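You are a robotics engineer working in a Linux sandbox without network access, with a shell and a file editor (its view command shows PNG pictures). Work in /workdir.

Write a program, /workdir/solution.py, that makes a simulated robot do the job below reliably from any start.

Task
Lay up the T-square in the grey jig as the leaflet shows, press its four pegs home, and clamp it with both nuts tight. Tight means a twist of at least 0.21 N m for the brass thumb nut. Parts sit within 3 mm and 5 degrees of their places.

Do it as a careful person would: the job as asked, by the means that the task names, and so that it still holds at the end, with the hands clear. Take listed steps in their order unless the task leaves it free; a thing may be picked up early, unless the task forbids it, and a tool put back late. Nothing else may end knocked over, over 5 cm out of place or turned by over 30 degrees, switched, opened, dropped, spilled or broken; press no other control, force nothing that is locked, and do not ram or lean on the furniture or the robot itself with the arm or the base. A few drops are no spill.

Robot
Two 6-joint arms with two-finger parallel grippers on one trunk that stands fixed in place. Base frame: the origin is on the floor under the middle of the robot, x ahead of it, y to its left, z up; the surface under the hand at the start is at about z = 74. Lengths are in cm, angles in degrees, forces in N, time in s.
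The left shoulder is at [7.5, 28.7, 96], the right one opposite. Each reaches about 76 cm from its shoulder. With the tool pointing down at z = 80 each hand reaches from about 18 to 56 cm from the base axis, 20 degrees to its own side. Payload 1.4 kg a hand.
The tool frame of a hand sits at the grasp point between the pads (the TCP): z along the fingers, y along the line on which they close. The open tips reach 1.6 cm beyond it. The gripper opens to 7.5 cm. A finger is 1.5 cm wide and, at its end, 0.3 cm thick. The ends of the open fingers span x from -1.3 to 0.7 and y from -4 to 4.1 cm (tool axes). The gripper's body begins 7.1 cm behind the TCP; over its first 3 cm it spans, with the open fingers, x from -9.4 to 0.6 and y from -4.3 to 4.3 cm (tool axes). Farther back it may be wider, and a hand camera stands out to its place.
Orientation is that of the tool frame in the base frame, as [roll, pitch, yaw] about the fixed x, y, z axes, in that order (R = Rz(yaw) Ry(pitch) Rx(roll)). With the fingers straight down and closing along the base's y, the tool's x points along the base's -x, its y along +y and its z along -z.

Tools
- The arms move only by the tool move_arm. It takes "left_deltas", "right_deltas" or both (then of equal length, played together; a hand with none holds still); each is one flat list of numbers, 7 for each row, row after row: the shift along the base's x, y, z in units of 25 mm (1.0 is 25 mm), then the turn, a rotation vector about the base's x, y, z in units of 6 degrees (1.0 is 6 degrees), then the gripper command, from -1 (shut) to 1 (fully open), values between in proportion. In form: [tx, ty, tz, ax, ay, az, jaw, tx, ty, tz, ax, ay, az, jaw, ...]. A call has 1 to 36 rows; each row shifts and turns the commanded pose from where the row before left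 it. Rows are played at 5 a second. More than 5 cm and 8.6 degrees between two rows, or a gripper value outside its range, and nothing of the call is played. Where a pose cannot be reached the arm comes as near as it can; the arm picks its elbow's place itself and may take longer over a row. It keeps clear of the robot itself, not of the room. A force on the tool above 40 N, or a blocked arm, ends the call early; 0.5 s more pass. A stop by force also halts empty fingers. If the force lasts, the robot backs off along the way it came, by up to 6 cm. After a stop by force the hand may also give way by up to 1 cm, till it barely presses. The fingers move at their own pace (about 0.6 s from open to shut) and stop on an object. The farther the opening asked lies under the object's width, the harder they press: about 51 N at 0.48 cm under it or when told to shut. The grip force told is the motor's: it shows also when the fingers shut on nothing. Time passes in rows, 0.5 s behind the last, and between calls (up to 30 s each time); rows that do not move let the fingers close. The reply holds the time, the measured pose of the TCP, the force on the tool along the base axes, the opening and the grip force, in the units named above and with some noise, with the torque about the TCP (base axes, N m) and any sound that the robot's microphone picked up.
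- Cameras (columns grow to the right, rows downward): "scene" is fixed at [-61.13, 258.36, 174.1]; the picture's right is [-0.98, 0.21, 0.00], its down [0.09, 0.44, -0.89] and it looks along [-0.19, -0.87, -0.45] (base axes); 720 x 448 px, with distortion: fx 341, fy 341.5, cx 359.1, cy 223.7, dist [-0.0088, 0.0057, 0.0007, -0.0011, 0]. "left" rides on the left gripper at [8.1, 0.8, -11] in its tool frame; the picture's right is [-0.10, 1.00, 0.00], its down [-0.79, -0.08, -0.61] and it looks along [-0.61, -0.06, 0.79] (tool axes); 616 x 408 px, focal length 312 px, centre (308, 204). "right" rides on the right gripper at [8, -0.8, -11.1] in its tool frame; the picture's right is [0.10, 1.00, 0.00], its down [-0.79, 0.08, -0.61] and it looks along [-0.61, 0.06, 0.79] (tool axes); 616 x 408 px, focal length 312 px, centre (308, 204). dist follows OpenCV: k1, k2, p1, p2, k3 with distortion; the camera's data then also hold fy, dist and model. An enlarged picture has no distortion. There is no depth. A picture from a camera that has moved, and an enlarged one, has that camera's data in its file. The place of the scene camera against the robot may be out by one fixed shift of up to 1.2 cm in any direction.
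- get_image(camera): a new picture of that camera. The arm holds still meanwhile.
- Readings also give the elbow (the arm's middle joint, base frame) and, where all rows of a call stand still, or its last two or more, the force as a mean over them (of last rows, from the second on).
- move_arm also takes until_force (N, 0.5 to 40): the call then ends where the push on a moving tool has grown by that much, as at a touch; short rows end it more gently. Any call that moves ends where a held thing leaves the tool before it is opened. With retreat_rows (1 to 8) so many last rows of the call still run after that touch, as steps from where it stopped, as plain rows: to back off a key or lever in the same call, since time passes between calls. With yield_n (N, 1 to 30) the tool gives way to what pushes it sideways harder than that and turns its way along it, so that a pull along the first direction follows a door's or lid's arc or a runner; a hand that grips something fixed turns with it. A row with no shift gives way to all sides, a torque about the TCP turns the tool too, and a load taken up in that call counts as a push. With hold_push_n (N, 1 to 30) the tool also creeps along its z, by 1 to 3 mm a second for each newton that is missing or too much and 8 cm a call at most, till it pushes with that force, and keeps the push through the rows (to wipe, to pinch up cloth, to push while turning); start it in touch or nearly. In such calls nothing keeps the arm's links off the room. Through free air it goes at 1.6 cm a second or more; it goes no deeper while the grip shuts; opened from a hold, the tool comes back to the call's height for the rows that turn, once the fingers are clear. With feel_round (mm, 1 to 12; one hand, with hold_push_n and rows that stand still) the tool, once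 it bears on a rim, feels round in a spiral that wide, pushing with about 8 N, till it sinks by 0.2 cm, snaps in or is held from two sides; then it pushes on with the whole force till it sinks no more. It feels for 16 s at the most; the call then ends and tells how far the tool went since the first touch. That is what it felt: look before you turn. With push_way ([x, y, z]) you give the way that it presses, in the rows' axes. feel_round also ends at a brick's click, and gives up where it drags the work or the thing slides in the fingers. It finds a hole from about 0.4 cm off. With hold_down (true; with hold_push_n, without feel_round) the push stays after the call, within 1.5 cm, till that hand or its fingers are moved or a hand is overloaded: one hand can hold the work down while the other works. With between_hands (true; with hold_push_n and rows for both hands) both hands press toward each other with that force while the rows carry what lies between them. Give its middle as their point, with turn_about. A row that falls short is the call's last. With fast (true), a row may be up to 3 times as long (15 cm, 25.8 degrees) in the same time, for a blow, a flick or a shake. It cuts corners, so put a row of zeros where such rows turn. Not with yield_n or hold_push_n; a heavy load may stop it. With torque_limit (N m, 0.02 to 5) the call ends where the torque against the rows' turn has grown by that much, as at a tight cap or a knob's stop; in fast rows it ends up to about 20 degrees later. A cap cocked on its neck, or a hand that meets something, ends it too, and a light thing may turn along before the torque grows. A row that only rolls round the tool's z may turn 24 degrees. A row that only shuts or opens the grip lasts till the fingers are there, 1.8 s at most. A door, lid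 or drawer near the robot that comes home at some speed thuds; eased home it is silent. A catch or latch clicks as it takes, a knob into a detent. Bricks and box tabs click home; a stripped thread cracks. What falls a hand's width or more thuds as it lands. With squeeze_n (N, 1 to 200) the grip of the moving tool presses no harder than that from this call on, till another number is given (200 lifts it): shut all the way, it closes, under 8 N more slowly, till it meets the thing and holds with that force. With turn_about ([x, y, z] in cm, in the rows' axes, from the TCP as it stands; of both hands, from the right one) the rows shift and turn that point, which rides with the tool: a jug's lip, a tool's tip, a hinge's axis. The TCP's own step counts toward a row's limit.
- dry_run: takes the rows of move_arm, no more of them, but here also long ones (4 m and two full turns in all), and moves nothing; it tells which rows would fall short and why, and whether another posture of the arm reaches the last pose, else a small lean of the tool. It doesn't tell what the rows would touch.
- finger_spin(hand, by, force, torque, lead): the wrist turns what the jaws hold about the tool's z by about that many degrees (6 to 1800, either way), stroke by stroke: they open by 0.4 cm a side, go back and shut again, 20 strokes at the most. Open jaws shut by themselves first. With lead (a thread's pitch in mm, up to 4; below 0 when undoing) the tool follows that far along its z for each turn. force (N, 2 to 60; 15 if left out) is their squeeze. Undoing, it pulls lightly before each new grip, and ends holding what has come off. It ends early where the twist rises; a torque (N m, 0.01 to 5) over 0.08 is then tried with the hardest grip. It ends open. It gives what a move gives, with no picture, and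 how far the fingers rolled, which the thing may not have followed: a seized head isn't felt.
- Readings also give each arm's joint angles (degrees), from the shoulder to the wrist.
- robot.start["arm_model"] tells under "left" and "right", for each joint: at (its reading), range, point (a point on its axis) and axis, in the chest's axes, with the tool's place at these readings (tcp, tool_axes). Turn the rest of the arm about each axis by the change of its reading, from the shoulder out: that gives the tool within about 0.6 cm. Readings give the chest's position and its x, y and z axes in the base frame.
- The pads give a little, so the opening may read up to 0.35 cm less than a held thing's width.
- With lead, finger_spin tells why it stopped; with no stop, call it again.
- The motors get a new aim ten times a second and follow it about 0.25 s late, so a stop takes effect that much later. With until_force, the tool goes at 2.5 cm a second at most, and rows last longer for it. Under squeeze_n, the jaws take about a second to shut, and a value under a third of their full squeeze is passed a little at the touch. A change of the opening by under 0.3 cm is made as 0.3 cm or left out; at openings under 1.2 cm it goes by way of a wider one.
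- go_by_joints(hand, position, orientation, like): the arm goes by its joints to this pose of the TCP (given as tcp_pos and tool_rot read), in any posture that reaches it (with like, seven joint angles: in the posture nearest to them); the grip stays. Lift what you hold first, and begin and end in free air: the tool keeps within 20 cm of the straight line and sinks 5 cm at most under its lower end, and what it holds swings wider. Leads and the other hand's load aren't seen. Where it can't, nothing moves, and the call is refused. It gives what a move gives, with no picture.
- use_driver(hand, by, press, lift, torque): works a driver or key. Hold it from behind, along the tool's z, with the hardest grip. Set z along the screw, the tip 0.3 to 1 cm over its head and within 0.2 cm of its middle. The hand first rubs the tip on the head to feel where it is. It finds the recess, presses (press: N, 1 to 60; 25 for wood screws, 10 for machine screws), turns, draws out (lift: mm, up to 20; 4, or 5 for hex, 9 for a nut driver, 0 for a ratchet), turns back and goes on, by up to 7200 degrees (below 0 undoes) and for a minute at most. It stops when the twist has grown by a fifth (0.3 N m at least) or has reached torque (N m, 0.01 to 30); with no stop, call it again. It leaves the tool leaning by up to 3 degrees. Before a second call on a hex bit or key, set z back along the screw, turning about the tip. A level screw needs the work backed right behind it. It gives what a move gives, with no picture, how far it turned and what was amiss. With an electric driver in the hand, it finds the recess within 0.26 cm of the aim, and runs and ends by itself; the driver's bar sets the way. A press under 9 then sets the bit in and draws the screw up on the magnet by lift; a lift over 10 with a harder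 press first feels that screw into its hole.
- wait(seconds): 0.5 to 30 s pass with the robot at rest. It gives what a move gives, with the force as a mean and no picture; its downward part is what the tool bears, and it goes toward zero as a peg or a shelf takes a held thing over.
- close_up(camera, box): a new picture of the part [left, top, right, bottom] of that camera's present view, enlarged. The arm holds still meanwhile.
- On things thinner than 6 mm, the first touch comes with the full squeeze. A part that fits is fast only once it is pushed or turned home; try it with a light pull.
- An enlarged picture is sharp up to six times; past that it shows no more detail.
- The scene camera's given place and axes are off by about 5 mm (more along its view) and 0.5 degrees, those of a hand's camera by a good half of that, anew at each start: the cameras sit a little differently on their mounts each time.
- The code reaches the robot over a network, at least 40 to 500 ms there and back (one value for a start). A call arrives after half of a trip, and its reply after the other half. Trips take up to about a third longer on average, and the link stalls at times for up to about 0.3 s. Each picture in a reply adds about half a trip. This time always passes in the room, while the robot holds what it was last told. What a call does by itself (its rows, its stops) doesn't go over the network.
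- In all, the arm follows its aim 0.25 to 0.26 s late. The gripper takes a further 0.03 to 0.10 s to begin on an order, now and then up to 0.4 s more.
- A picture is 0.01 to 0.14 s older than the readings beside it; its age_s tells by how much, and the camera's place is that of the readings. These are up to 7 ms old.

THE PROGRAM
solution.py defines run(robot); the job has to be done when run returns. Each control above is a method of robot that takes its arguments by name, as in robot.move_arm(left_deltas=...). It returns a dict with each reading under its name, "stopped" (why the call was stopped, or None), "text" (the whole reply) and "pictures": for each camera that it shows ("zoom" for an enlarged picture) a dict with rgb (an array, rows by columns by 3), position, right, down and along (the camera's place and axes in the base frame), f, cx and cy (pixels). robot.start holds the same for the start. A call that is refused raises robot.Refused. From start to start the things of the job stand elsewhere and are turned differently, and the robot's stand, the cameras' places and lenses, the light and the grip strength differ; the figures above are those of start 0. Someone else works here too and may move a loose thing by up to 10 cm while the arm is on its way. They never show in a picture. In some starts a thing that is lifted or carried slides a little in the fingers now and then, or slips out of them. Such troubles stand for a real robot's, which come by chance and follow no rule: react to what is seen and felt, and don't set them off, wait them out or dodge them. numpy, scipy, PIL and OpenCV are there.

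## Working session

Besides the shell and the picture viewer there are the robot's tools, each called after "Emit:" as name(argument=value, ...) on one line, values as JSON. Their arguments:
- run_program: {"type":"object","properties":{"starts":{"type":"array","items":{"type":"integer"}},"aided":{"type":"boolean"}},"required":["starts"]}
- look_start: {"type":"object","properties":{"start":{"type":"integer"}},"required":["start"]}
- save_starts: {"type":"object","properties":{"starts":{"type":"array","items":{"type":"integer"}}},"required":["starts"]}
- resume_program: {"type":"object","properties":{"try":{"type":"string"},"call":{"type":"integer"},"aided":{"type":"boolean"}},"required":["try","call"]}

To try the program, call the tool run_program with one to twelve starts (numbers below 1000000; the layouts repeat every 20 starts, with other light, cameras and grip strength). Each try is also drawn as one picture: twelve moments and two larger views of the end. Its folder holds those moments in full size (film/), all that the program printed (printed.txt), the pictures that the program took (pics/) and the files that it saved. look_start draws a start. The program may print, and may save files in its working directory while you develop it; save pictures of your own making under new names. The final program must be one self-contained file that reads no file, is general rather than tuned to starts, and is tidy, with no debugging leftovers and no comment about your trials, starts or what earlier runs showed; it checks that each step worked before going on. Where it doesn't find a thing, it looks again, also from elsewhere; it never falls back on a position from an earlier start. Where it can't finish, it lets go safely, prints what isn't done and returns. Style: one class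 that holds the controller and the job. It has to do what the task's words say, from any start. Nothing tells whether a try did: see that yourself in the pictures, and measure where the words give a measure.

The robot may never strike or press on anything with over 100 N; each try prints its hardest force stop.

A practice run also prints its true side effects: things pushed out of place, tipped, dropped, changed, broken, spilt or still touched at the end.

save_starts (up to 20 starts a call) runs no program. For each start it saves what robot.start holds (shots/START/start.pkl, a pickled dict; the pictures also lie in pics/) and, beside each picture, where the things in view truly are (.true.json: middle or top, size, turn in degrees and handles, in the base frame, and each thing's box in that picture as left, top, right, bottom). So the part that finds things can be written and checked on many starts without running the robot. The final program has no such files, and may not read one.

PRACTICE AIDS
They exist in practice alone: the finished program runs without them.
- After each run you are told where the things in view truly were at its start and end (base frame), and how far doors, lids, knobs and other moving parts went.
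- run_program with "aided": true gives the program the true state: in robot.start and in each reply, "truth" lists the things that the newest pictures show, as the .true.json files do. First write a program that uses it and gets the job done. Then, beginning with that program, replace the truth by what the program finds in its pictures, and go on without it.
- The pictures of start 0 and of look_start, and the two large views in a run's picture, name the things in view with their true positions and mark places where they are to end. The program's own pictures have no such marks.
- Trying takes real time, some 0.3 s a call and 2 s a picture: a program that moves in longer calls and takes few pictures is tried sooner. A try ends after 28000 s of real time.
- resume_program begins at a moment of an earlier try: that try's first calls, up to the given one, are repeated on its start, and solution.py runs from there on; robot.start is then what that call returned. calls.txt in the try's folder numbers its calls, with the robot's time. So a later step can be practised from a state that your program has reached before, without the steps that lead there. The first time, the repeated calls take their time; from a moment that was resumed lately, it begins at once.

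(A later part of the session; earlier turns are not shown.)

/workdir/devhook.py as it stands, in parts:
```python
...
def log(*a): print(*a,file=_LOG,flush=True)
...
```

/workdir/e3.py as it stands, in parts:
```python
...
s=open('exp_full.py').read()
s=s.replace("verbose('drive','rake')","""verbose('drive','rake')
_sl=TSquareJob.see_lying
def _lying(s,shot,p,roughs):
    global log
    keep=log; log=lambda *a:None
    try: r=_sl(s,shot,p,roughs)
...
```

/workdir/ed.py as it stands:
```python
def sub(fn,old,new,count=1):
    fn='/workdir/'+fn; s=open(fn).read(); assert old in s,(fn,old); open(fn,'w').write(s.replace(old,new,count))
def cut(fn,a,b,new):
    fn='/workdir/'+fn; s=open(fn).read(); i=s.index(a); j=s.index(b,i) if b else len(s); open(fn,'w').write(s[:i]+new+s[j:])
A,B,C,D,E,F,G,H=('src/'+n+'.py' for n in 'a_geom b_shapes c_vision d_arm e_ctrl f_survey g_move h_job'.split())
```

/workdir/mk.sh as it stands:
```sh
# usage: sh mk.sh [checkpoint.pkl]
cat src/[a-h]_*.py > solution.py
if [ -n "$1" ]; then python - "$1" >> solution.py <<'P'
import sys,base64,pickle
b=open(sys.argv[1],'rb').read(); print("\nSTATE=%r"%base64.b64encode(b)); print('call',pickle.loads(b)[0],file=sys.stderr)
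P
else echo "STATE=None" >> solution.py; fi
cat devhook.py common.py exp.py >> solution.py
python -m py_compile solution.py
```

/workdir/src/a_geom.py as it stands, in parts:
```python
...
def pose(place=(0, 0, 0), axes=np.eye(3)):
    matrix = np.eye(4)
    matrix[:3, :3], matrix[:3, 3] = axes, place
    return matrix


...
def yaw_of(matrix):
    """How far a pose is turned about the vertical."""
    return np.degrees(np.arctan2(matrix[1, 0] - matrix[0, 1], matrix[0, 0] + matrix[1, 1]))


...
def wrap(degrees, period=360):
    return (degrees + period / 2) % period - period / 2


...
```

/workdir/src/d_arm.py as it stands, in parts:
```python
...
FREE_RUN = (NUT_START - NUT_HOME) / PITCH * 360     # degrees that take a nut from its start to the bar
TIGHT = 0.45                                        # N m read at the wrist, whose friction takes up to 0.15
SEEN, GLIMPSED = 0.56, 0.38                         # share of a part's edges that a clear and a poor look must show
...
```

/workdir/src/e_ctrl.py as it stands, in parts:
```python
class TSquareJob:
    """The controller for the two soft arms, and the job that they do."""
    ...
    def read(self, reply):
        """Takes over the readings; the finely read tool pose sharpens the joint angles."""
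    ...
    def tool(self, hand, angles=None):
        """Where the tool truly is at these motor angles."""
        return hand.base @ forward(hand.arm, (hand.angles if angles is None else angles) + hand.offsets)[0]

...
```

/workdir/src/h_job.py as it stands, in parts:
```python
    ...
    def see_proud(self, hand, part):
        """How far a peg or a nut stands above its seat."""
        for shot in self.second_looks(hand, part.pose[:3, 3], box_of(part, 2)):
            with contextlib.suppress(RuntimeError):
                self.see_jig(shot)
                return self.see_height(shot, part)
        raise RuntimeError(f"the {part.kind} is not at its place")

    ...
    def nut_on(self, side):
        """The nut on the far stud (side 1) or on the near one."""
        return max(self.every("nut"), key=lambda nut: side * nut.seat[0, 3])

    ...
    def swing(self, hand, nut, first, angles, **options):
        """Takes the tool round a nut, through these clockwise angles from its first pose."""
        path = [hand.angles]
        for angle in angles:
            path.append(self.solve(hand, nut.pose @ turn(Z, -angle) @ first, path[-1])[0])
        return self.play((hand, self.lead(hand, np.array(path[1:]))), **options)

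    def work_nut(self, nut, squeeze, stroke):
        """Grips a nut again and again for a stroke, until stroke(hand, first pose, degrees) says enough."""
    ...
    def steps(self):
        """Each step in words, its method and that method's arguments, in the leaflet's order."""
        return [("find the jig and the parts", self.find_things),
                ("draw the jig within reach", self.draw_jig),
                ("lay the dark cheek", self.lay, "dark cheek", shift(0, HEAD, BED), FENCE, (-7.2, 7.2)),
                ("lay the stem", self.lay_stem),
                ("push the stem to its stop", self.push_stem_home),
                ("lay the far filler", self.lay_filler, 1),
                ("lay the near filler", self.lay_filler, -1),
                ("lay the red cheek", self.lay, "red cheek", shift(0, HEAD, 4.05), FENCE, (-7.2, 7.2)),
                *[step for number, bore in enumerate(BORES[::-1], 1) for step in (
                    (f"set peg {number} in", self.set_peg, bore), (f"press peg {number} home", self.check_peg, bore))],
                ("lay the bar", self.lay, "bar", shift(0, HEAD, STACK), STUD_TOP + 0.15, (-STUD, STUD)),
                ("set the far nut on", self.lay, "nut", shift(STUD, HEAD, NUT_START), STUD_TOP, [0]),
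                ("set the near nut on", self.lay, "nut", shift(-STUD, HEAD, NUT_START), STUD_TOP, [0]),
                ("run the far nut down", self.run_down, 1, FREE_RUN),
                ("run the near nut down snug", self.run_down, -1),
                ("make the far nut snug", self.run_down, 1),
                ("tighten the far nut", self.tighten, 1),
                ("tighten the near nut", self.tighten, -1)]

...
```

Emit:
run_program(starts=[212,213,214,215,216,217,218,219,220,221,222,223])

```text
start 212: the program ran to its end; ended at 1746 s after 1057 calls; force stops 0; side effects: none; picture: runs/063_start212/film.png
truly, at the start (base frame, cm): dark head cheek middle [54.5, 24.0, 76.3], turned -90.0 degrees; long stem middle [70.9, -6.5, 76.0], turned -90.0 degrees; red head cheek middle [54.5, 32.0, 76.1], turned -90.0 degrees; clamping bar middle [57.5, 16.2, 76.4], turned -90.0 degrees; filler block middle [67.5, -29.0, 76.0], turned -90.0 degrees; filler block middle [67.5, -37.0, 76.0], turned -90.0 degrees; brass thumb nut middle [49.5, -29.0, 75.6], turned -90.0 degrees; brass thumb nut middle [49.5, -37.0, 75.6], turned -90.0 degrees; birch peg middle [58.0, -32.0, 76.3], turned -90.0 degrees; birch peg middle [58.0, -36.5, 76.3], turned -90.0 degrees; birch peg middle [58.0, -41.0, 76.3], turned -90.0 degrees; squaring jig middle [54.3, -6.5, 78.4], turned -90.0 degrees; square board middle [58.5, -5.0, 74.9], turned -90.0 degrees
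truly, at the end (base frame, cm): dark head cheek middle [54.2, 5.0, 78.0], turned -90.0 degrees; long stem middle [54.1, -7.1, 78.7], turned -90.0 degrees; red head cheek middle [54.1, 5.0, 79.2], turned -90.0 degrees; clamping bar middle [54.0, 5.1, 80.1], turned -90.0 degrees; filler block middle [58.9, 5.0, 78.7], turned -90.0 degrees; filler block middle [49.4, 5.0, 78.7], turned -90.0 degrees; brass thumb nut middle [63.9, 5.0, 81.5], turned -80.0 degrees; brass thumb nut middle [44.3, 5.0, 81.5], turned -95.0 degrees; birch peg middle [58.9, 5.0, 79.2], turned -45.0 degrees; birch peg middle [55.2, 5.0, 79.2], turned -45.0 degrees; birch peg middle [53.1, 5.0, 79.2], turned -61.0 degrees; birch peg middle [49.4, 5.0, 79.2], turned -31.0 degrees; squaring jig middle [54.1, -6.5, 78.4], turned -90.0 degrees; square board middle [58.5, -5.0, 74.9], turned -90.0 degrees
The T-square is laid up, pegged and clamped.

start 213: the program ran to its end; ended at 1637 s after 1049 calls; force stops 0; side effects: none; picture: runs/063_start213/film.png
truly, at the start (base frame, cm): dark head cheek middle [54.5, 24.0, 76.3], turned -90.0 degrees; long stem middle [70.9, -6.5, 76.0], turned -90.0 degrees; red head cheek middle [54.5, 32.0, 76.1], turned -90.0 degrees; clamping bar middle [57.5, 16.2, 76.4], turned -90.0 degrees; filler block middle [67.5, -29.0, 76.0], turned -90.0 degrees; filler block middle [67.5, -37.0, 76.0], turned -90.0 degrees; brass thumb nut middle [49.5, -29.0, 75.6], turned -90.0 degrees; brass thumb nut middle [49.5, -37.0, 75.6], turned -90.0 degrees; birch peg middle [58.0, -27.5, 76.3], turned -90.0 degrees; birch peg middle [58.0, -32.0, 76.3], turned -90.0 degrees; birch peg middle [58.0, -36.5, 76.3], turned -90.0 degrees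; birch peg middle [58.0, -41.0, 76.3], turned -90.0 degrees; squaring jig middle [54.3, -6.5, 78.4], turned -90.0 degrees; square board middle [58.5, -5.0, 74.9], turned -90.0 degrees
truly, at the end (base frame, cm): dark head cheek middle [54.2, 4.7, 78.0], turned -91.0 degrees; long stem middle [54.0, -7.4, 78.7], turned -91.0 degrees; red head cheek middle [54.2, 4.7, 79.2], turned -91.0 degrees; clamping bar middle [54.1, 4.7, 80.1], turned -90.0 degrees; filler block middle [58.9, 4.7, 78.7], turned -91.0 degrees; filler block middle [49.4, 4.7, 78.7], turned -91.0 degrees; brass thumb nut middle [63.9, 4.6, 81.5], turned -38.0 degrees; brass thumb nut middle [44.3, 4.8, 81.5], turned -115.0 degrees; birch peg middle [58.9, 4.7, 79.2], turned -42.0 degrees; birch peg middle [55.2, 4.7, 79.3], turned -34.0 degrees; birch peg middle [53.1, 4.7, 79.2], turned -13.0 degrees; birch peg middle [49.4, 4.8, 79.2], turned 120.0 degrees; squaring jig middle [54.0, -6.8, 78.4], turned -91.0 degrees; square board middle [58.5, -5.0, 74.9], turned -90.0 degrees
While trying to set peg 4 in: a move ended early: stopped in row 7 (right hand): the held thing left the tool; the commanded pose is now the measured one.
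The T-square is laid up, pegged and clamped.

start 214: the program ran to its end; ended at 1561 s after 1037 calls; force stops 0; side effects: none; picture: runs/063_start214/film.png
truly, at the start (base frame, cm): dark head cheek middle [54.5, 24.0, 76.3], turned -90.0 degrees; long stem middle [70.9, -6.5, 76.0], turned -90.0 degrees; red head cheek middle [54.5, 32.0, 76.1], turned -90.0 degrees; clamping bar middle [57.5, 16.2, 76.4], turned -90.0 degrees; filler block middle [67.5, -37.0, 76.0], turned -90.0 degrees; brass thumb nut middle [49.5, -29.0, 75.6], turned -90.0 degrees; brass thumb nut middle [49.5, -37.0, 75.6], turned -90.0 degrees; birch peg middle [58.0, -27.5, 76.3], turned -90.0 degrees; birch peg middle [58.0, -32.0, 76.3], turned -90.0 degrees; birch peg middle [58.0, -36.5, 76.3], turned -90.0 degrees; birch peg middle [58.0, -41.0, 76.3], turned -90.0 degrees; squaring jig middle [54.3, -6.5, 78.4], turned -90.0 degrees; square board middle [58.5, -5.0, 74.9], turned -90.0 degrees
truly, at the end (base frame, cm): dark head cheek middle [54.3, 4.8, 78.0], turned -90.0 degrees; long stem middle [54.2, -7.3, 78.7], turned -90.0 degrees; red head cheek middle [54.3, 4.8, 79.2], turned -90.0 degrees; clamping bar middle [54.2, 4.8, 80.1], turned -91.0 degrees; filler block middle [59.0, 4.8, 78.7], turned -90.0 degrees; filler block middle [49.5, 4.8, 78.7], turned -90.0 degrees; brass thumb nut middle [64.1, 4.7, 81.5], turned -97.0 degrees; brass thumb nut middle [44.5, 4.9, 81.5], turned 146.0 degrees; birch peg middle [59.1, 4.8, 79.3], turned -47.0 degrees; birch peg middle [55.3, 4.8, 79.3], turned -32.0 degrees; birch peg middle [53.2, 4.8, 79.2], turned -46.0 degrees; birch peg middle [49.5, 4.8, 79.2], turned -16.0 degrees;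 squaring jig middle [54.2, -6.7, 78.4], turned -90.0 degrees; square board middle [58.5, -5.0, 74.9], turned -90.0 degrees
While trying to lay the red cheek: a move ended early: stopped in row 6 (left hand): the held thing left the tool; the commanded pose is now the measured one.
While trying to set peg 4 in: the peg stands on the edge of its hole.
The T-square is laid up, pegged and clamped.

start 215: the program ran to its end; ended at 1804 s after 966 calls; force stops 0; side effects: none; picture: runs/063_start215/film.png
truly, at the start (base frame, cm): dark head cheek middle [54.5, 24.0, 76.3], turned -90.0 degrees; long stem middle [70.9, -6.5, 76.0], turned -90.0 degrees; red head cheek middle [54.5, 32.0, 76.1], turned -90.0 degrees; clamping bar middle [57.5, 16.2, 76.4], turned -90.0 degrees; filler block middle [67.5, -29.0, 76.0], turned -90.0 degrees; filler block middle [67.5, -37.0, 76.0], turned -90.0 degrees; brass thumb nut middle [49.5, -29.0, 75.6], turned -90.0 degrees; brass thumb nut middle [49.5, -37.0, 75.6], turned -90.0 degrees; birch peg middle [58.0, -27.5, 76.3], turned -90.0 degrees; birch peg middle [58.0, -32.0, 76.3], turned -90.0 degrees; birch peg middle [58.0, -36.5, 76.3], turned -90.0 degrees; birch peg middle [58.0, -41.0, 76.3], turned -90.0 degrees; squaring jig middle [54.3, -6.5, 78.4], turned -90.0 degrees; square board middle [58.5, -5.0, 74.9], turned -90.0 degrees
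truly, at the end (base frame, cm): dark head cheek middle [54.2, 4.7, 78.0], turned -91.0 degrees; long stem middle [54.1, -7.4, 78.7], turned -91.0 degrees; red head cheek middle [54.2, 4.7, 79.2], turned -91.0 degrees; clamping bar middle [54.1, 4.8, 80.1], turned -91.0 degrees; filler block middle [59.0, 4.7, 78.7], turned -90.0 degrees; filler block middle [49.4, 4.8, 78.7], turned -91.0 degrees; brass thumb nut middle [64.0, 4.7, 81.5], turned -32.0 degrees; brass thumb nut middle [44.4, 4.8, 81.5], turned -123.0 degrees; birch peg middle [59.0, 4.7, 79.3], turned -42.0 degrees; birch peg middle [55.2, 4.7, 79.3], turned -27.0 degrees; birch peg middle [53.1, 4.7, 79.2], turned -57.0 degrees; birch peg middle [49.4, 4.8, 79.2], turned -14.0 degrees; squaring jig middle [54.1, -6.7, 78.4], turned -90.0 degrees; square board middle [58.5, -5.0, 74.9], turned -90.0 degrees
The T-square is laid up, pegged and clamped.

start 216: the program ran to its end; ended at 1444 s after 939 calls; force stops 0; side effects: none; picture: runs/063_start216/film.png
truly, at the start (base frame, cm): dark head cheek middle [54.5, 24.0, 76.3], turned -90.0 degrees; long stem middle [70.9, -6.5, 76.0], turned -90.0 degrees; red head cheek middle [54.5, 32.0, 76.1], turned -90.0 degrees; clamping bar middle [57.5, 16.2, 76.4], turned -90.0 degrees; filler block middle [67.5, -29.0, 76.0], turned -90.0 degrees; filler block middle [67.5, -37.0, 76.0], turned -90.0 degrees; brass thumb nut middle [49.5, -29.0, 75.6], turned -90.0 degrees; brass thumb nut middle [49.5, -37.0, 75.6], turned -90.0 degrees; birch peg middle [58.0, -27.5, 76.3], turned -90.0 degrees; birch peg middle [58.0, -32.0, 76.3], turned -90.0 degrees; birch peg middle [58.0, -36.5, 76.3], turned -90.0 degrees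; birch peg middle [58.0, -41.0, 76.3], turned -90.0 degrees; squaring jig middle [54.3, -6.5, 78.4], turned -90.0 degrees; square board middle [58.5, -5.0, 74.9], turned -90.0 degrees
truly, at the end (base frame, cm): dark head cheek middle [54.4, 4.8, 78.0], turned -90.0 degrees; long stem middle [54.4, -7.3, 78.7], turned -90.0 degrees; red head cheek middle [54.4, 4.8, 79.2], turned -90.0 degrees; clamping bar middle [54.4, 4.8, 80.1], turned -91.0 degrees; filler block middle [59.2, 4.8, 78.7], turned -90.0 degrees; filler block middle [49.7, 4.8, 78.7], turned -90.0 degrees; brass thumb nut middle [64.2, 4.8, 81.5], turned -90.0 degrees; brass thumb nut middle [44.6, 4.9, 81.5], turned 142.0 degrees; birch peg middle [59.2, 4.8, 79.3], turned -41.0 degrees; birch peg middle [55.5, 4.8, 79.2], turned -48.0 degrees; birch peg middle [53.4, 4.8, 79.3], turned -47.0 degrees; birch peg middle [49.7, 4.8, 79.3], turned -17.0 degrees; squaring jig middle [54.4, -6.7, 78.4], turned -90.0 degrees; square board middle [58.5, -5.0, 74.9], turned -90.0 degrees
The T-square is laid up, pegged and clamped.

start 217: the program ran to its end; ended at 1702 s after 1054 calls; force stops 0; side effects: none; picture: runs/063_start217/film.png
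truly, at the start (base frame, cm): dark head cheek middle [54.5, 24.0, 76.3], turned -90.0 degrees; long stem middle [70.9, -6.5, 76.0], turned -90.0 degrees; red head cheek middle [54.5, 32.0, 76.1], turned -90.0 degrees; clamping bar middle [57.5, 16.2, 76.4], turned -90.0 degrees; filler block middle [67.5, -29.0, 76.0], turned -90.0 degrees; filler block middle [67.5, -37.0, 76.0], turned -90.0 degrees; brass thumb nut middle [49.5, -29.0, 75.6], turned -90.0 degrees; brass thumb nut middle [49.5, -37.0, 75.6], turned -90.0 degrees; birch peg middle [58.0, -27.5, 76.3], turned -90.0 degrees; birch peg middle [58.0, -32.0, 76.3], turned -90.0 degrees; birch peg middle [58.0, -36.5, 76.3], turned -90.0 degrees; birch peg middle [58.0, -41.0, 76.3], turned -90.0 degrees; squaring jig middle [54.3, -6.5, 78.4], turned -90.0 degrees; square board middle [58.5, -5.0, 74.9], turned -90.0 degrees
truly, at the end (base frame, cm): dark head cheek middle [54.3, 4.9, 78.0], turned -90.0 degrees; long stem middle [54.2, -7.2, 78.7], turned -90.0 degrees; red head cheek middle [54.3, 4.9, 79.2], turned -90.0 degrees; clamping bar middle [54.2, 5.0, 80.1], turned -90.0 degrees; filler block middle [59.0, 4.9, 78.7], turned -90.0 degrees; filler block middle [49.5, 5.0, 78.7], turned -90.0 degrees; brass thumb nut middle [64.1, 4.9, 81.5], turned -62.0 degrees; brass thumb nut middle [44.5, 5.0, 81.5], turned 156.0 degrees; birch peg middle [59.1, 4.9, 79.3], turned -45.0 degrees; birch peg middle [55.3, 4.9, 79.3], turned -45.0 degrees; birch peg middle [53.2, 4.9, 79.2], turned -60.0 degrees; birch peg middle [49.5, 5.0, 79.2], turned -15.0 degrees; squaring jig middle [54.3, -6.5, 78.4], turned -90.0 degrees; square board middle [58.5, -5.0, 74.9], turned -90.0 degrees
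While trying to lay the red cheek: a move ended early: stopped in row 7 (left hand): the held thing left the tool; the commanded pose is now the measured one.
The T-square is laid up, pegged and clamped.

start 218: the program ran to its end; ended at 1469 s after 956 calls; force stops 0; side effects: none; picture: runs/063_start218/film.png
truly, at the start (base frame, cm): dark head cheek middle [54.5, 24.0, 76.3], turned -90.0 degrees; long stem middle [70.9, -6.5, 76.0], turned -90.0 degrees; red head cheek middle [54.5, 32.0, 76.1], turned -90.0 degrees; clamping bar middle [57.5, 16.2, 76.4], turned -90.0 degrees; filler block middle [67.5, -29.0, 76.0], turned -90.0 degrees; filler block middle [67.5, -37.0, 76.0], turned -90.0 degrees; brass thumb nut middle [49.5, -29.0, 75.6], turned -90.0 degrees; brass thumb nut middle [49.5, -37.0, 75.6], turned -90.0 degrees; birch peg middle [58.0, -27.5, 76.3], turned -90.0 degrees; birch peg middle [58.0, -32.0, 76.3], turned -90.0 degrees; birch peg middle [58.0, -36.5, 76.3], turned -90.0 degrees; birch peg middle [58.0, -41.0, 76.3], turned -90.0 degrees; squaring jig middle [54.3, -6.5, 78.4], turned -90.0 degrees; square board middle [58.5, -5.0, 74.9], turned -90.0 degrees
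truly, at the end (base frame, cm): dark head cheek middle [54.1, 4.8, 78.0], turned -90.0 degrees; long stem middle [54.1, -7.3, 78.7], turned -90.0 degrees; red head cheek middle [54.1, 4.8, 79.2], turned -90.0 degrees; clamping bar middle [54.1, 4.9, 80.1], turned -90.0 degrees; filler block middle [58.9, 4.8, 78.7], turned -90.0 degrees; filler block middle [49.4, 4.8, 78.7], turned -91.0 degrees; brass thumb nut middle [64.0, 4.8, 81.5], turned -68.0 degrees; brass thumb nut middle [44.4, 4.9, 81.5], turned -4.0 degrees; birch peg middle [58.9, 4.8, 79.2], turned -45.0 degrees; birch peg middle [55.2, 4.8, 79.2], turned -45.0 degrees; birch peg middle [53.1, 4.8, 79.2], turned -59.0 degrees; birch peg middle [49.4, 4.9, 79.2], turned -15.0 degrees; squaring jig middle [54.1, -6.7, 78.4], turned -90.0 degrees; square board middle [58.5, -5.0, 74.9], turned -90.0 degrees
The T-square is laid up, pegged and clamped.

start 219: the program ran to its end; ended at 1667 s after 1084 calls; force stops 0; side effects: none; picture: runs/063_start219/film.png
truly, at the start (base frame, cm): dark head cheek middle [54.5, 24.0, 76.3], turned -90.0 degrees; long stem middle [70.9, -6.5, 76.0], turned -90.0 degrees; red head cheek middle [54.5, 32.0, 76.1], turned -90.0 degrees; clamping bar middle [57.5, 16.2, 76.4], turned -90.0 degrees; filler block middle [67.5, -29.0, 76.0], turned -90.0 degrees; filler block middle [67.5, -37.0, 76.0], turned -90.0 degrees; brass thumb nut middle [49.5, -29.0, 75.6], turned -90.0 degrees; brass thumb nut middle [49.5, -37.0, 75.6], turned -90.0 degrees; birch peg middle [58.0, -36.5, 76.3], turned -90.0 degrees; birch peg middle [58.0, -41.0, 76.3], turned -90.0 degrees; squaring jig middle [54.3, -6.5, 78.4], turned -90.0 degrees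; square board middle [58.5, -5.0, 74.9], turned -90.0 degrees
truly, at the end (base frame, cm): dark head cheek middle [54.2, 5.0, 78.0], turned -90.0 degrees; long stem middle [54.2, -7.1, 78.7], turned -90.0 degrees; red head cheek middle [54.2, 5.0, 79.2], turned -90.0 degrees; clamping bar middle [54.1, 5.0, 80.1], turned -90.0 degrees; filler block middle [58.9, 5.0, 78.7], turned -90.0 degrees; filler block middle [49.4, 5.0, 78.7], turned -90.0 degrees; brass thumb nut middle [63.9, 5.0, 81.5], turned -60.0 degrees; brass thumb nut middle [44.3, 5.0, 81.5], turned -5.0 degrees; birch peg middle [58.9, 5.0, 79.2], turned -48.0 degrees; birch peg middle [55.2, 5.0, 79.2], turned -30.0 degrees; birch peg middle [53.1, 5.0, 79.2], turned -59.0 degrees; birch peg middle [49.4, 5.0, 79.2], turned -15.0 degrees; squaring jig middle [54.2, -6.5, 78.4], turned -90.0 degrees; square board middle [58.5, -5.0, 74.9], turned -90.0 degrees
The T-square is laid up, pegged and clamped.

start 220: the program ran to its end; ended at 1607 s after 1042 calls; force stops 0; side effects: none; picture: runs/063_start220/film.png
truly, at the start (base frame, cm): dark head cheek middle [54.5, 24.0, 76.3], turned -90.0 degrees; long stem middle [70.9, -6.5, 76.0], turned -90.0 degrees; red head cheek middle [54.5, 32.0, 76.1], turned -90.0 degrees; clamping bar middle [57.5, 16.2, 76.4], turned -90.0 degrees; filler block middle [67.5, -29.0, 76.0], turned -90.0 degrees; filler block middle [67.5, -37.0, 76.0], turned -90.0 degrees; brass thumb nut middle [49.5, -29.0, 75.6], turned -90.0 degrees; brass thumb nut middle [49.5, -37.0, 75.6], turned -90.0 degrees; birch peg middle [58.0, -27.5, 76.3], turned -90.0 degrees; birch peg middle [58.0, -32.0, 76.3], turned -90.0 degrees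; birch peg middle [58.0, -36.5, 76.3], turned -90.0 degrees; birch peg middle [58.0, -41.0, 76.3], turned -90.0 degrees; squaring jig middle [54.3, -6.5, 78.4], turned -90.0 degrees
truly, at the end (base frame, cm): dark head cheek middle [54.1, 4.9, 78.0], turned -90.0 degrees; long stem middle [54.1, -7.2, 78.7], turned -90.0 degrees; red head cheek middle [54.1, 4.9, 79.2], turned -90.0 degrees; clamping bar middle [54.0, 5.0, 80.1], turned -90.0 degrees; filler block middle [58.8, 4.9, 78.7], turned -90.0 degrees; filler block middle [49.3, 4.9, 78.7], turned -90.0 degrees; brass thumb nut middle [63.9, 5.0, 81.5], turned -65.0 degrees; brass thumb nut middle [44.3, 5.0, 81.5], turned 154.0 degrees; birch peg middle [58.9, 4.9, 79.2], turned -46.0 degrees; birch peg middle [55.1, 4.9, 79.3], turned -47.0 degrees; birch peg middle [53.0, 4.9, 79.2], turned -61.0 degrees; birch peg middle [49.3, 4.9, 79.2], turned -15.0 degrees; squaring jig middle [54.1, -6.5, 78.4], turned -90.0 degrees; square board middle [58.5, -5.0, 74.9], turned -90.0 degrees
The T-square is laid up, pegged and clamped.

start 221: the program ran to its end; ended at 1783 s after 1085 calls; force stops 0; side effects: none; picture: runs/063_start221/film.png
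truly, at the start (base frame, cm): dark head cheek middle [54.5, 24.0, 76.3], turned -90.0 degrees; long stem middle [70.9, -6.5, 76.0], turned -90.0 degrees; red head cheek middle [54.5, 32.0, 76.1], turned -90.0 degrees; clamping bar middle [57.5, 16.2, 76.4], turned -90.0 degrees; filler block middle [67.5, -29.0, 76.0], turned -90.0 degrees; filler block middle [67.5, -37.0, 76.0], turned -90.0 degrees; brass thumb nut middle [49.5, -29.0, 75.6], turned -90.0 degrees; brass thumb nut middle [49.5, -37.0, 75.6], turned -90.0 degrees; birch peg middle [58.0, -27.5, 76.3], turned -90.0 degrees; birch peg middle [58.0, -32.0, 76.3], turned -90.0 degrees; birch peg middle [58.0, -36.5, 76.3], turned -90.0 degrees; birch peg middle [58.0, -41.0, 76.3], turned -90.0 degrees; squaring jig middle [54.3, -6.5, 78.4], turned -90.0 degrees; square board middle [58.5, -5.0, 74.9], turned -90.0 degrees
truly, at the end (base frame, cm): dark head cheek middle [54.1, 4.9, 78.0], turned -90.0 degrees; long stem middle [54.0, -7.3, 78.7], turned -90.0 degrees; red head cheek middle [54.0, 4.9, 79.2], turned -90.0 degrees; clamping bar middle [54.0, 4.9, 80.1], turned -90.0 degrees; filler block middle [58.8, 4.9, 78.7], turned -90.0 degrees; filler block middle [49.3, 4.9, 78.7], turned -90.0 degrees; brass thumb nut middle [63.9, 4.9, 81.5], turned -95.0 degrees; brass thumb nut middle [44.3, 4.9, 81.5], turned -168.0 degrees; birch peg middle [58.8, 4.9, 79.2], turned -46.0 degrees; birch peg middle [55.1, 4.9, 79.2], turned -46.0 degrees; birch peg middle [53.0, 4.9, 79.2], turned -45.0 degrees; birch peg middle [49.3, 4.9, 79.2], turned -16.0 degrees; squaring jig middle [54.0, -6.6, 78.4], turned -90.0 degrees; square board middle [58.5, -5.0, 74.9], turned -90.0 degrees
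While trying to lay the bar: a move ended early: stopped in row 6 (left hand): the held thing left the tool; the commanded pose is now the measured one.
While trying to set the far nut on: the nut does not lie flat in its place.
The T-square is laid up, pegged and clamped.

start 222: the program ran to its end; ended at 1837 s after 1047 calls; force stops 0; side effects: none; picture: runs/063_start222/film.png
truly, at the start (base frame, cm): dark head cheek middle [54.5, 24.0, 76.3], turned -90.0 degrees; long stem middle [70.9, -6.5, 76.0], turned -90.0 degrees; red head cheek middle [54.5, 32.0, 76.1], turned -90.0 degrees; clamping bar middle [57.5, 16.2, 76.4], turned -90.0 degrees; filler block middle [67.5, -29.0, 76.0], turned -90.0 degrees; filler block middle [67.5, -37.0, 76.0], turned -90.0 degrees; brass thumb nut middle [49.5, -29.0, 75.6], turned -90.0 degrees; brass thumb nut middle [49.5, -37.0, 75.6], turned -90.0 degrees; birch peg middle [58.0, -27.5, 76.3], turned -90.0 degrees; birch peg middle [58.0, -32.0, 76.3], turned -90.0 degrees; birch peg middle [58.0, -36.5, 76.3], turned -90.0 degrees; birch peg middle [58.0, -41.0, 76.3], turned -90.0 degrees; squaring jig middle [54.3, -6.5, 78.4], turned -90.0 degrees; square board middle [58.5, -5.0, 74.9], turned -90.0 degrees
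truly, at the end (base frame, cm): dark head cheek middle [53.9, 4.9, 78.0], turned -90.0 degrees; long stem middle [53.9, -7.2, 78.7], turned -90.0 degrees; red head cheek middle [53.9, 4.9, 79.2], turned -90.0 degrees; clamping bar middle [53.8, 4.8, 80.1], turned -90.0 degrees; filler block middle [58.7, 4.9, 78.7], turned -90.0 degrees; filler block middle [49.1, 4.9, 78.7], turned -90.0 degrees; brass thumb nut middle [63.7, 4.9, 81.5], turned -99.0 degrees; brass thumb nut middle [44.1, 4.9, 81.5], turned 144.0 degrees; birch peg middle [58.7, 4.9, 79.2], turned -51.0 degrees; birch peg middle [55.0, 4.9, 79.2], turned -51.0 degrees; birch peg middle [52.9, 4.9, 79.2], turned -47.0 degrees; birch peg middle [49.2, 4.9, 79.3], turned -17.0 degrees; squaring jig middle [53.9, -6.6, 78.4], turned -90.0 degrees; square board middle [58.5, -5.0, 74.9], turned -90.0 degrees
The T-square is laid up, pegged and clamped.

start 223: the program ran to its end; ended at 1725 s after 977 calls; force stops 0; side effects: none; picture: runs/063_start223/film.png
truly, at the start (base frame, cm): dark head cheek middle [54.5, 24.0, 76.3], turned -90.0 degrees; long stem middle [70.9, -6.5, 76.0], turned -90.0 degrees; red head cheek middle [54.5, 32.0, 76.1], turned -90.0 degrees; clamping bar middle [57.5, 16.2, 76.4], turned -90.0 degrees; filler block middle [67.5, -29.0, 76.0], turned -90.0 degrees; filler block middle [67.5, -37.0, 76.0], turned -90.0 degrees; brass thumb nut middle [49.5, -29.0, 75.6], turned -90.0 degrees; brass thumb nut middle [49.5, -37.0, 75.6], turned -90.0 degrees; birch peg middle [58.0, -27.5, 76.3], turned -90.0 degrees; birch peg middle [58.0, -32.0, 76.3], turned -90.0 degrees; birch peg middle [58.0, -36.5, 76.3], turned -90.0 degrees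; birch peg middle [58.0, -41.0, 76.3], turned -90.0 degrees; squaring jig middle [54.3, -6.5, 78.4], turned -90.0 degrees; square board middle [58.5, -5.0, 74.9], turned -90.0 degrees
truly, at the end (base frame, cm): dark head cheek middle [54.2, 4.9, 78.0], turned -90.0 degrees; long stem middle [54.2, -7.2, 78.7], turned -90.0 degrees; red head cheek middle [54.2, 4.9, 79.2], turned -90.0 degrees; clamping bar middle [54.1, 5.0, 80.1], turned -90.0 degrees; filler block middle [58.9, 4.9, 78.7], turned -90.0 degrees; filler block middle [49.4, 4.9, 78.7], turned -90.0 degrees; brass thumb nut middle [64.0, 5.0, 81.5], turned -75.0 degrees; brass thumb nut middle [44.4, 5.0, 81.5], turned 133.0 degrees; birch peg middle [58.9, 4.9, 79.2], turned -46.0 degrees; birch peg middle [55.2, 4.9, 79.2], turned -46.0 degrees; birch peg middle [53.1, 4.9, 79.2], turned -46.0 degrees; birch peg middle [49.4, 4.9, 79.2], turned -16.0 degrees; squaring jig middle [54.2, -6.5, 78.4], turned -90.0 degrees; square board middle [58.5, -5.0, 74.9], turned -90.0 degrees
While trying to lay the dark cheek: the dark cheek stands on the edge of its place.
The T-square is laid up, pegged and clamped.
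```

```bash
cd /workdir; cat > tq.py <<'E'
import sys,re,glob
for d in sorted(glob.glob('runs/'+sys.argv[1])):
    L=open(d+'/log.txt').read()
    out=[]
    for nm in ('tighten the far','tighten the near'):
        seg=L[L.index(nm):]; seg=seg[:seg.index('== checkpoint')]
        sw=[l.split() for l in seg.split('\n') if l.startswith('   sw')]
        t=[float(x[-1]) for x in sw]
        out.append(f"{len(t)} st, {sw[0][2]}+{sw[-1][4]} first {t[:3]} last {t[-3:]}")
    print(d[-3:],'crack' in L,*out,sep=' | ')
E
python tq.py '063_*'; for s in 213 214 217 221 223; do echo == $s; grep -A12 "MISHAP" runs/063_start$s/log.txt | grep -v "search\|  see " | cut -c1-170; done
```

```text
212 | False | 37 st, 2103+3.7 first [0.11, 0.14, 0.13] last [0.36, 0.32, 0.45] | 3 st, 2239+0.6 first [0.16, 0.29, 0.47] last [0.16, 0.29, 0.47]
213 | False | 38 st, 2172+102.4 first [0.04, 0.09, 0.12] last [0.41, 0.44, 0.45] | 11 st, 2258+20.1 first [0.15, 0.31, 0.29] last [0.28, 0.38, 0.47]
214 | False | 43 st, 2079+11.9 first [0.11, 0.15, 0.11] last [0.43, 0.41, 0.52] | 5 st, 2218+2.0 first [0.15, 0.33, 0.39] last [0.39, 0.43, 0.5]
215 | False | 34 st, 2180+95.1 first [0.03, 0.1, 0.14] last [0.42, 0.42, 0.51] | 4 st, 2265+1.2 first [0.13, 0.39, 0.42] last [0.39, 0.42, 0.53]
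216 | False | 19 st, 2095+49.0 first [0.19, 0.19, 0.22] last [0.44, 0.44, 0.46] | 4 st, 2223+0.8 first [0.18, 0.22, 0.39] last [0.22, 0.39, 0.5]
217 | False | 26 st, 2101+68.1 first [0.13, 0.15, 0.12] last [0.4, 0.43, 0.45] | 12 st, 2259+18.9 first [0.21, 0.26, 0.36] last [0.33, 0.43, 0.5]
218 | False | 32 st, 2065+86.7 first [0.1, 0.05, 0.12] last [0.4, 0.38, 0.47] | 4 st, 2235+0.8 first [0.21, 0.3, 0.42] last [0.3, 0.42, 0.53]
219 | False | 30 st, 2071+79.6 first [0.05, 0.08, 0.15] last [0.4, 0.42, 0.45] | 4 st, 2236+1.3 first [0.14, 0.33, 0.41] last [0.33, 0.41, 0.52]
220 | False | 26 st, 2097+70.7 first [0.1, 0.09, 0.15] last [0.39, 0.43, 0.45] | 13 st, 2261+22.1 first [0.16, 0.33, 0.42] last [0.23, 0.33, 0.49]
221 | False | 41 st, 2049+9.5 first [0.14, 0.06, 0.15] last [0.41, 0.44, 0.55] | 4 st, 2221+0.7 first [0.14, 0.29, 0.44] last [0.29, 0.44, 0.51]
222 | False | 41 st, 2076+14.5 first [0.11, 0.1, 0.16] last [0.43, 0.43, 0.47] | 4 st, 2230+1.4 first [0.19, 0.3, 0.4] last [0.3, 0.4, 0.5]
223 | False | 30 st, 2103+80.6 first [0.12, 0.18, 0.13] last [0.43, 0.44, 0.5] | 3 st, 2235+-0.1 first [0.21, 0.35, 0.46] last [0.21, 0.35, 0.46]
== 213
!! MISHAP 474 RuntimeError('a move ended early: stopped in row 7 (right hand): the held thing left the tool; the commanded pose is now the measured one') ['set_peg', 'fet
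   stray 488 1.43 [ 61.81 -42.54  75.3 ] 12 90
  grip fallen peg 0.94 right [-0.15  0.    0.03] 30 at [ 61.81 -42.54  74.9 ] 12
  pick calls 488-507 30s
  put_back calls 507-513 11s
  pick calls 513-532 27s
  put_back calls 532-538 14s
  stand_up calls 488-538 82s
  grip peg 0.94 right [-0.25  0.    2.  ] 18 at [ 52.38 -16.82  76.79] 18
== 214
!! MISHAP 287 RuntimeError('a move ended early: stopped in row 6 (left hand): the held thing left the tool; the commanded pose is now the measured one') ['lay', 'insert',
   lying 293 red cheek 0.62 [55.61 31.62 75.43] 1.3 [ 0.02 -0.07]
  seek red cheek [56.64 31.56 84.46] -0.5 -> [55.61 31.62 75.43] 1.3 0.1
  grip red cheek 0.76 left [-3.    0.    0.04] 26 at [55.61 31.62 75.43] 1
  pick calls 293-303 14s
--
!! MISHAP 531 RuntimeError('the peg stands on the edge of its hole') ['set_peg']
  line_up calls 534-558 27s 1.2247123269464983
  off_seat peg [0.12 1.13] [-0.11  0.03  1.13  0.43  0.58  0.02]
== 217
!! MISHAP 308 RuntimeError('a move ended early: stopped in row 7 (left hand): the held thing left the tool; the commanded pose is now the measured one') ['lay', 'fetch', 
   lying 314 red cheek 0.66 [53.65 32.32 75.53] 0.2 [ 0.01 -0.09]
  seek red cheek [53.79 32.34 78.06] 0.3 -> [53.65 32.32 75.53] 0.2 0.1
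  grip red cheek 0.74 left [-3.8   0.    0.04] 2 at [53.65 32.32 75.53] 0
  pick calls 314-327 21s
== 221
!! MISHAP 584 RuntimeError('a move ended early: stopped in row 6 (left hand): the held thing left the tool; the commanded pose is now the measured one') ['lay', 'insert',
   lying 590 bar 0.48 [57.15 15.93 75.83] 179.2 [-0.02 -0.22]
   lying 593 bar 0.59 [57.17 15.84 75.48] 179.4 [ 2.29 -0.15]
  seek bar [56.73 13.01 81.86] -2.0 -> [57.17 15.84 75.48] 179.4 2.3
--
!! MISHAP 676 RuntimeError('the nut does not lie flat in its place') ['lay', 'insert']
  line_up calls 679-697 26s 0.755627665900325
  off_seat nut [0.07 0.04] [-0.07 -0.02  0.04  0.26 -0.09 -0.26]
== 223
!! MISHAP 76 RuntimeError('the dark cheek stands on the edge of its place') ['lay', 'insert']
  line_up calls 79-91 13s 1.4581921763449974
  off_seat dark cheek [0.05 1.19] [-0.04 -0.02  1.14  0.1   0.37 -0.06]
  off_seat dark cheek [ 0.02 -0.01] [-0.02 -0.01 -0.03  0.01 -0.11  0.  ]
```

View /workdir/runs/063_start214/film.png

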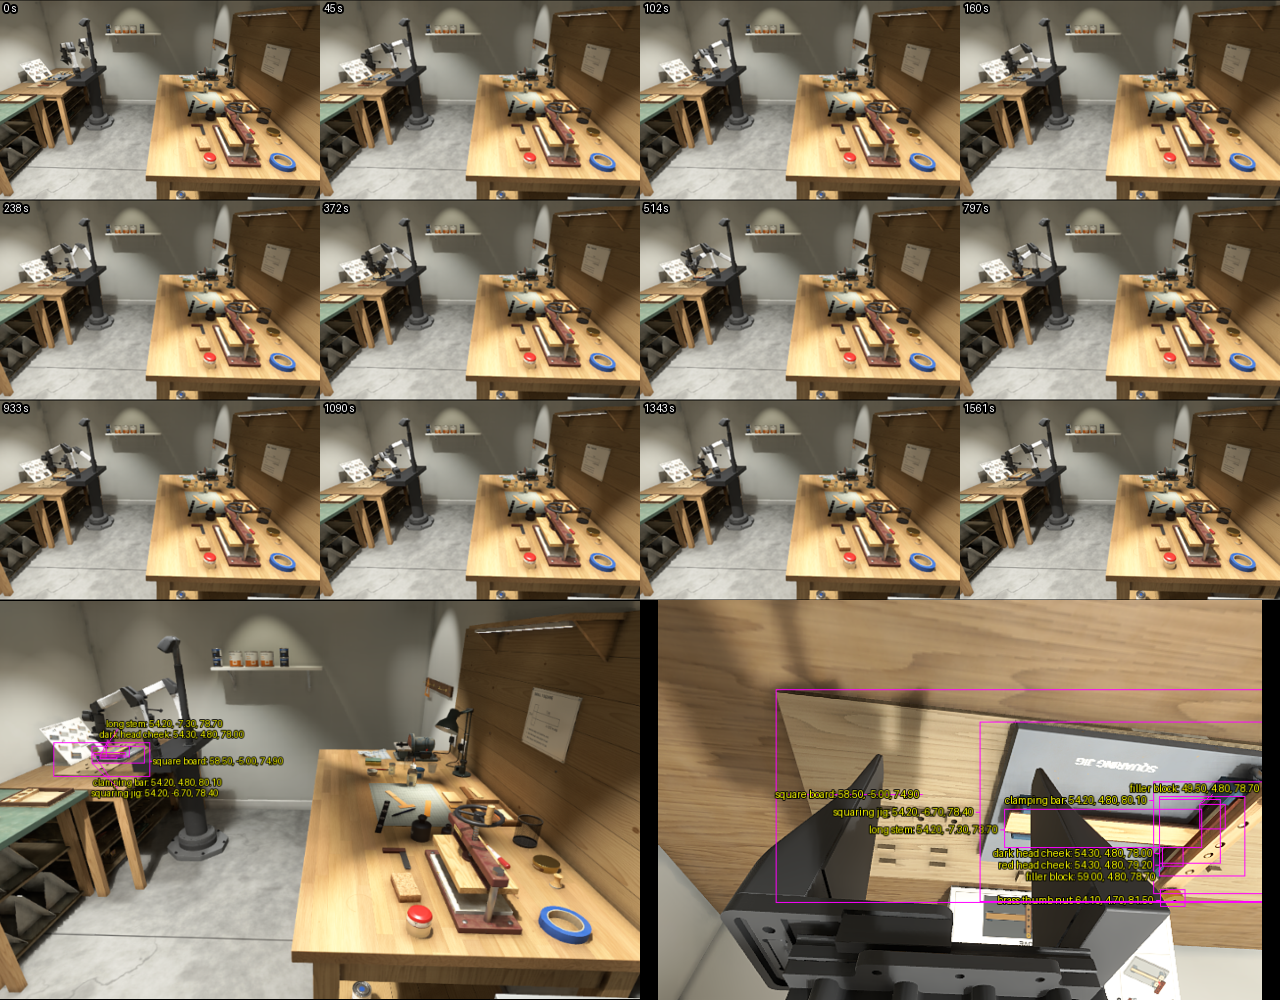

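```bash
cd /workdir && cp -r src src_063 && python - <<'E'
import re,glob,numpy as np
for d in sorted(glob.glob('runs/06[23]_*')):
    L=open(d+'/log.txt').read()
    r=[]
    for a in ('run the far nut down','run the near nut down snug','make the far nut snug'):
        seg=L[L.index(a):]; seg=seg[:seg.index('== checkpoint')]
        t=np.array([float(l.split()[-1]) for l in seg.split('\n') if l.startswith('   sw')])
        r.append(f"n{len(t)} med {np.median(t):.2f} [{t.min():.2f},{t.max():.2f}] last {t[-1]:.2f}")
    print(d[-3:],*r,sep=' | ')
E
awk '/run the near nut down snug/,/tighten the far/' runs/063_start216/log.txt | tail -22 | cut -c1-170
```

```text
200 | n23 med 0.07 [0.04,0.11] last 0.06 | n13 med 0.05 [0.02,0.08] last 0.04 | n1 med 0.00 [0.00,0.00] last 0.00
201 | n23 med 0.07 [0.02,0.09] last 0.08 | n13 med 0.06 [0.04,0.10] last 0.07 | n1 med 0.05 [0.05,0.05] last 0.05
202 | n23 med 0.06 [0.04,0.09] last 0.09 | n13 med 0.04 [0.02,0.10] last 0.02 | n1 med 0.06 [0.06,0.06] last 0.06
203 | n23 med 0.06 [0.02,0.09] last 0.06 | n13 med 0.04 [0.00,0.08] last 0.00 | n1 med 0.04 [0.04,0.04] last 0.04
204 | n23 med 0.06 [0.02,0.10] last 0.08 | n13 med 0.04 [0.02,0.08] last 0.04 | n1 med 0.05 [0.05,0.05] last 0.05
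205 | n23 med 0.07 [0.04,0.09] last 0.07 | n13 med 0.06 [0.03,0.10] last 0.06 | n1 med 0.02 [0.02,0.02] last 0.02
206 | n23 med 0.06 [0.03,0.10] last 0.05 | n13 med 0.05 [0.00,0.10] last 0.03 | n1 med 0.03 [0.03,0.03] last 0.03
207 | n23 med 0.07 [0.03,0.10] last 0.07 | n13 med 0.03 [0.01,0.10] last 0.01 | n1 med 0.09 [0.09,0.09] last 0.09
208 | n23 med 0.06 [0.04,0.10] last 0.05 | n13 med 0.05 [0.00,0.08] last 0.04 | n1 med 0.10 [0.10,0.10] last 0.10
209 | n23 med 0.06 [0.04,0.10] last 0.08 | n13 med 0.05 [0.00,0.10] last 0.05 | n1 med 0.07 [0.07,0.07] last 0.07
210 | n23 med 0.06 [0.03,0.11] last 0.11 | n13 med 0.05 [0.01,0.08] last 0.02 | n1 med 0.01 [0.01,0.01] last 0.01
211 | n23 med 0.07 [-0.01,0.11] last 0.06 | n13 med 0.05 [0.03,0.09] last 0.06 | n1 med 0.02 [0.02,0.02] last 0.02
212 | n23 med 0.06 [0.03,0.11] last 0.07 | n13 med 0.05 [0.02,0.07] last 0.02 | n1 med 0.06 [0.06,0.06] last 0.06
213 | n17 med 0.07 [0.04,0.09] last 0.04 | n13 med 0.05 [0.02,0.09] last 0.03 | n2 med 0.09 [0.03,0.14] last 0.03
214 | n23 med 0.07 [0.05,0.11] last 0.06 | n13 med 0.06 [0.00,0.09] last 0.08 | n1 med 0.03 [0.03,0.03] last 0.03
215 | n17 med 0.06 [0.02,0.09] last 0.04 | n13 med 0.05 [0.01,0.07] last 0.01 | n2 med 0.11 [0.09,0.13] last 0.09
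216 | n23 med 0.07 [0.03,0.10] last 0.08 | n13 med 0.05 [0.02,0.11] last 0.02 | n1 med 0.01 [0.01,0.01] last 0.01
217 | n23 med 0.06 [0.01,0.10] last 0.06 | n13 med 0.05 [0.01,0.08] last 0.04 | n1 med 0.04 [0.04,0.04] last 0.04
218 | n23 med 0.07 [0.02,0.10] last 0.08 | n13 med 0.05 [0.02,0.10] last 0.02 | n1 med 0.06 [0.06,0.06] last 0.06
219 | n23 med 0.06 [0.04,0.09] last 0.08 | n13 med 0.05 [0.00,0.09] last 0.01 | n1 med 0.04 [0.04,0.04] last 0.04
220 | n23 med 0.04 [0.01,0.11] last 0.03 | n13 med 0.06 [0.02,0.10] last 0.06 | n1 med 0.06 [0.06,0.06] last 0.06
221 | n23 med 0.07 [0.03,0.10] last 0.09 | n13 med 0.03 [0.00,0.12] last 0.00 | n1 med 0.07 [0.07,0.07] last 0.07
222 | n23 med 0.06 [0.02,0.11] last 0.08 | n13 med 0.06 [0.01,0.12] last 0.01 | n1 med -0.01 [-0.01,-0.01] last -0.01
223 | n23 med 0.07 [0.03,0.10] last 0.03 | n13 med 0.05 [-0.01,0.08] last -0.01 | n1 med 0.04 [0.04,0.04] last 0.04
   sw 789 179 180.0 178.6 2.74 [-0.02  0.19 -0.13] [-1.6  1.6  0.2] 0.06
   sw 794 357 180.0 178.6 2.74 [-0.02  0.13 -0.11] [-0.9  1.2 -0.1] 0.06
   sw 799 536 180.0 178.5 2.74 [-0.04  0.14 -0.11] [-1.9  0.8  0. ] 0.07
   sw 804 715 180.0 178.6 2.74 [-0.02  0.15 -0.14] [-1.7  1.6 -0.6] 0.05
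   sw 809 893 180.0 178.7 2.74 [-0.01  0.2  -0.13] [-1.1  1.8 -0.5] 0.05
   see [815] l nut 0.86/3 [-0.01 -0.01 -0.02 -0.31  0.02 -3.38]
   sw 817 1072 180.0 178.6 2.74 [ 0.    0.17 -0.13] [-2.8  1.9 -0.3] 0.04
   sw 822 1251 180.0 178.5 2.74 [ 0.01  0.21 -0.13] [-2.   1.2  0. ] 0.07
   sw 827 1430 180.0 178.4 2.74 [ 0.02  0.14 -0.11] [-1.5  1.   0. ] 0.04
   sw 832 1608 180.0 178.8 2.74 [-0.01  0.2  -0.13] [-2.1  0.9 -0.1] 0.03
   sw 837 1787 180.0 179.5 2.74 [-0.02  0.15 -0.12] [-1.8  0.3 -0.3] 0.07
   sw 842 1967 180.0 179.2 2.74 [-0.01  0.11 -0.11] [-1.3  1.6 -0.3] 0.11
   see [848] l nut 0.87/3 [-0.01 -0.    0.01 -0.3   0.02 -3.15]
   [stop] 850 stopped in row 13 (left hand): the torque grew by the amount asked; the commanded pose is now the measured one
   sw 851 2146 180.0 76.9 2.74 [ 0.07  0.14 -0.12] [ 0.1  0.1 -0.3] 0.02
== checkpoint 21 call 854 t 1317.7
## STEP 21 make the far nut snug cpu 162 real 02:16:57 rss 334
   see [859] l nut 0.87/3 [ 0.24  0.26  0.08 -0.33  0.03  4.23]
   [stop] 864 stopped in row 13 (left hand): the torque grew by the amount asked; the commanded pose is now the measured one
   sw 865 2010 90.0 85.3 2.74 [ 0.    0.25 -0.24] [-2.3  0.8  0.7] 0.01
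== checkpoint 22 call 868 t 1343.5
## STEP 22 tighten the far nut cpu 165 real 02:17:40 rss 334
```

```bash
cd /workdir && python - <<'E'
from ed import *
sub(H,'''                ("make the far nut snug", self.run_down, 1),
                ("tighten the far nut", self.tighten, 1),
                ("tighten the near nut", self.tighten, -1)]''','''                ("tighten the near nut", self.tighten, -1),
                ("make the far nut snug", self.run_down, 1),
                ("tighten the far nut", self.tighten, 1),
                ("try the near nut again", self.tighten, -1)]''')
sub(D,'TIGHT = 0.45  ','TIGHT = 0.5   ')
E
cat > exp_over_tail.py <<'E'
def _over(s):
    nut=s.nut_on(1)
    def stroke(hand,first,sweep):
        angle,step=wrap(yaw_of(nut.pose@first@inv(s.tool(hand)))),1.0
        while angle<sweep and hand.torque[2]<.72:
            angle,before=angle+step,s.tool(hand)
            s.swing(hand,nut,first,[angle])
            step=min(step+1,3) if yaw_of(before@inv(s.tool(hand)))>.7*step else 1.0
        return True
    hand=s.work_nut(nut,200,stroke); s.see_proud(hand,nut)
_steps=TSquareJob.steps
TSquareJob.steps=lambda s:_steps(s)+[('margin test',lambda:_over(s))]
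E
cat exp_full.py exp_over_tail.py > exp.py; sh mk.sh
```

```text
(no output)
```

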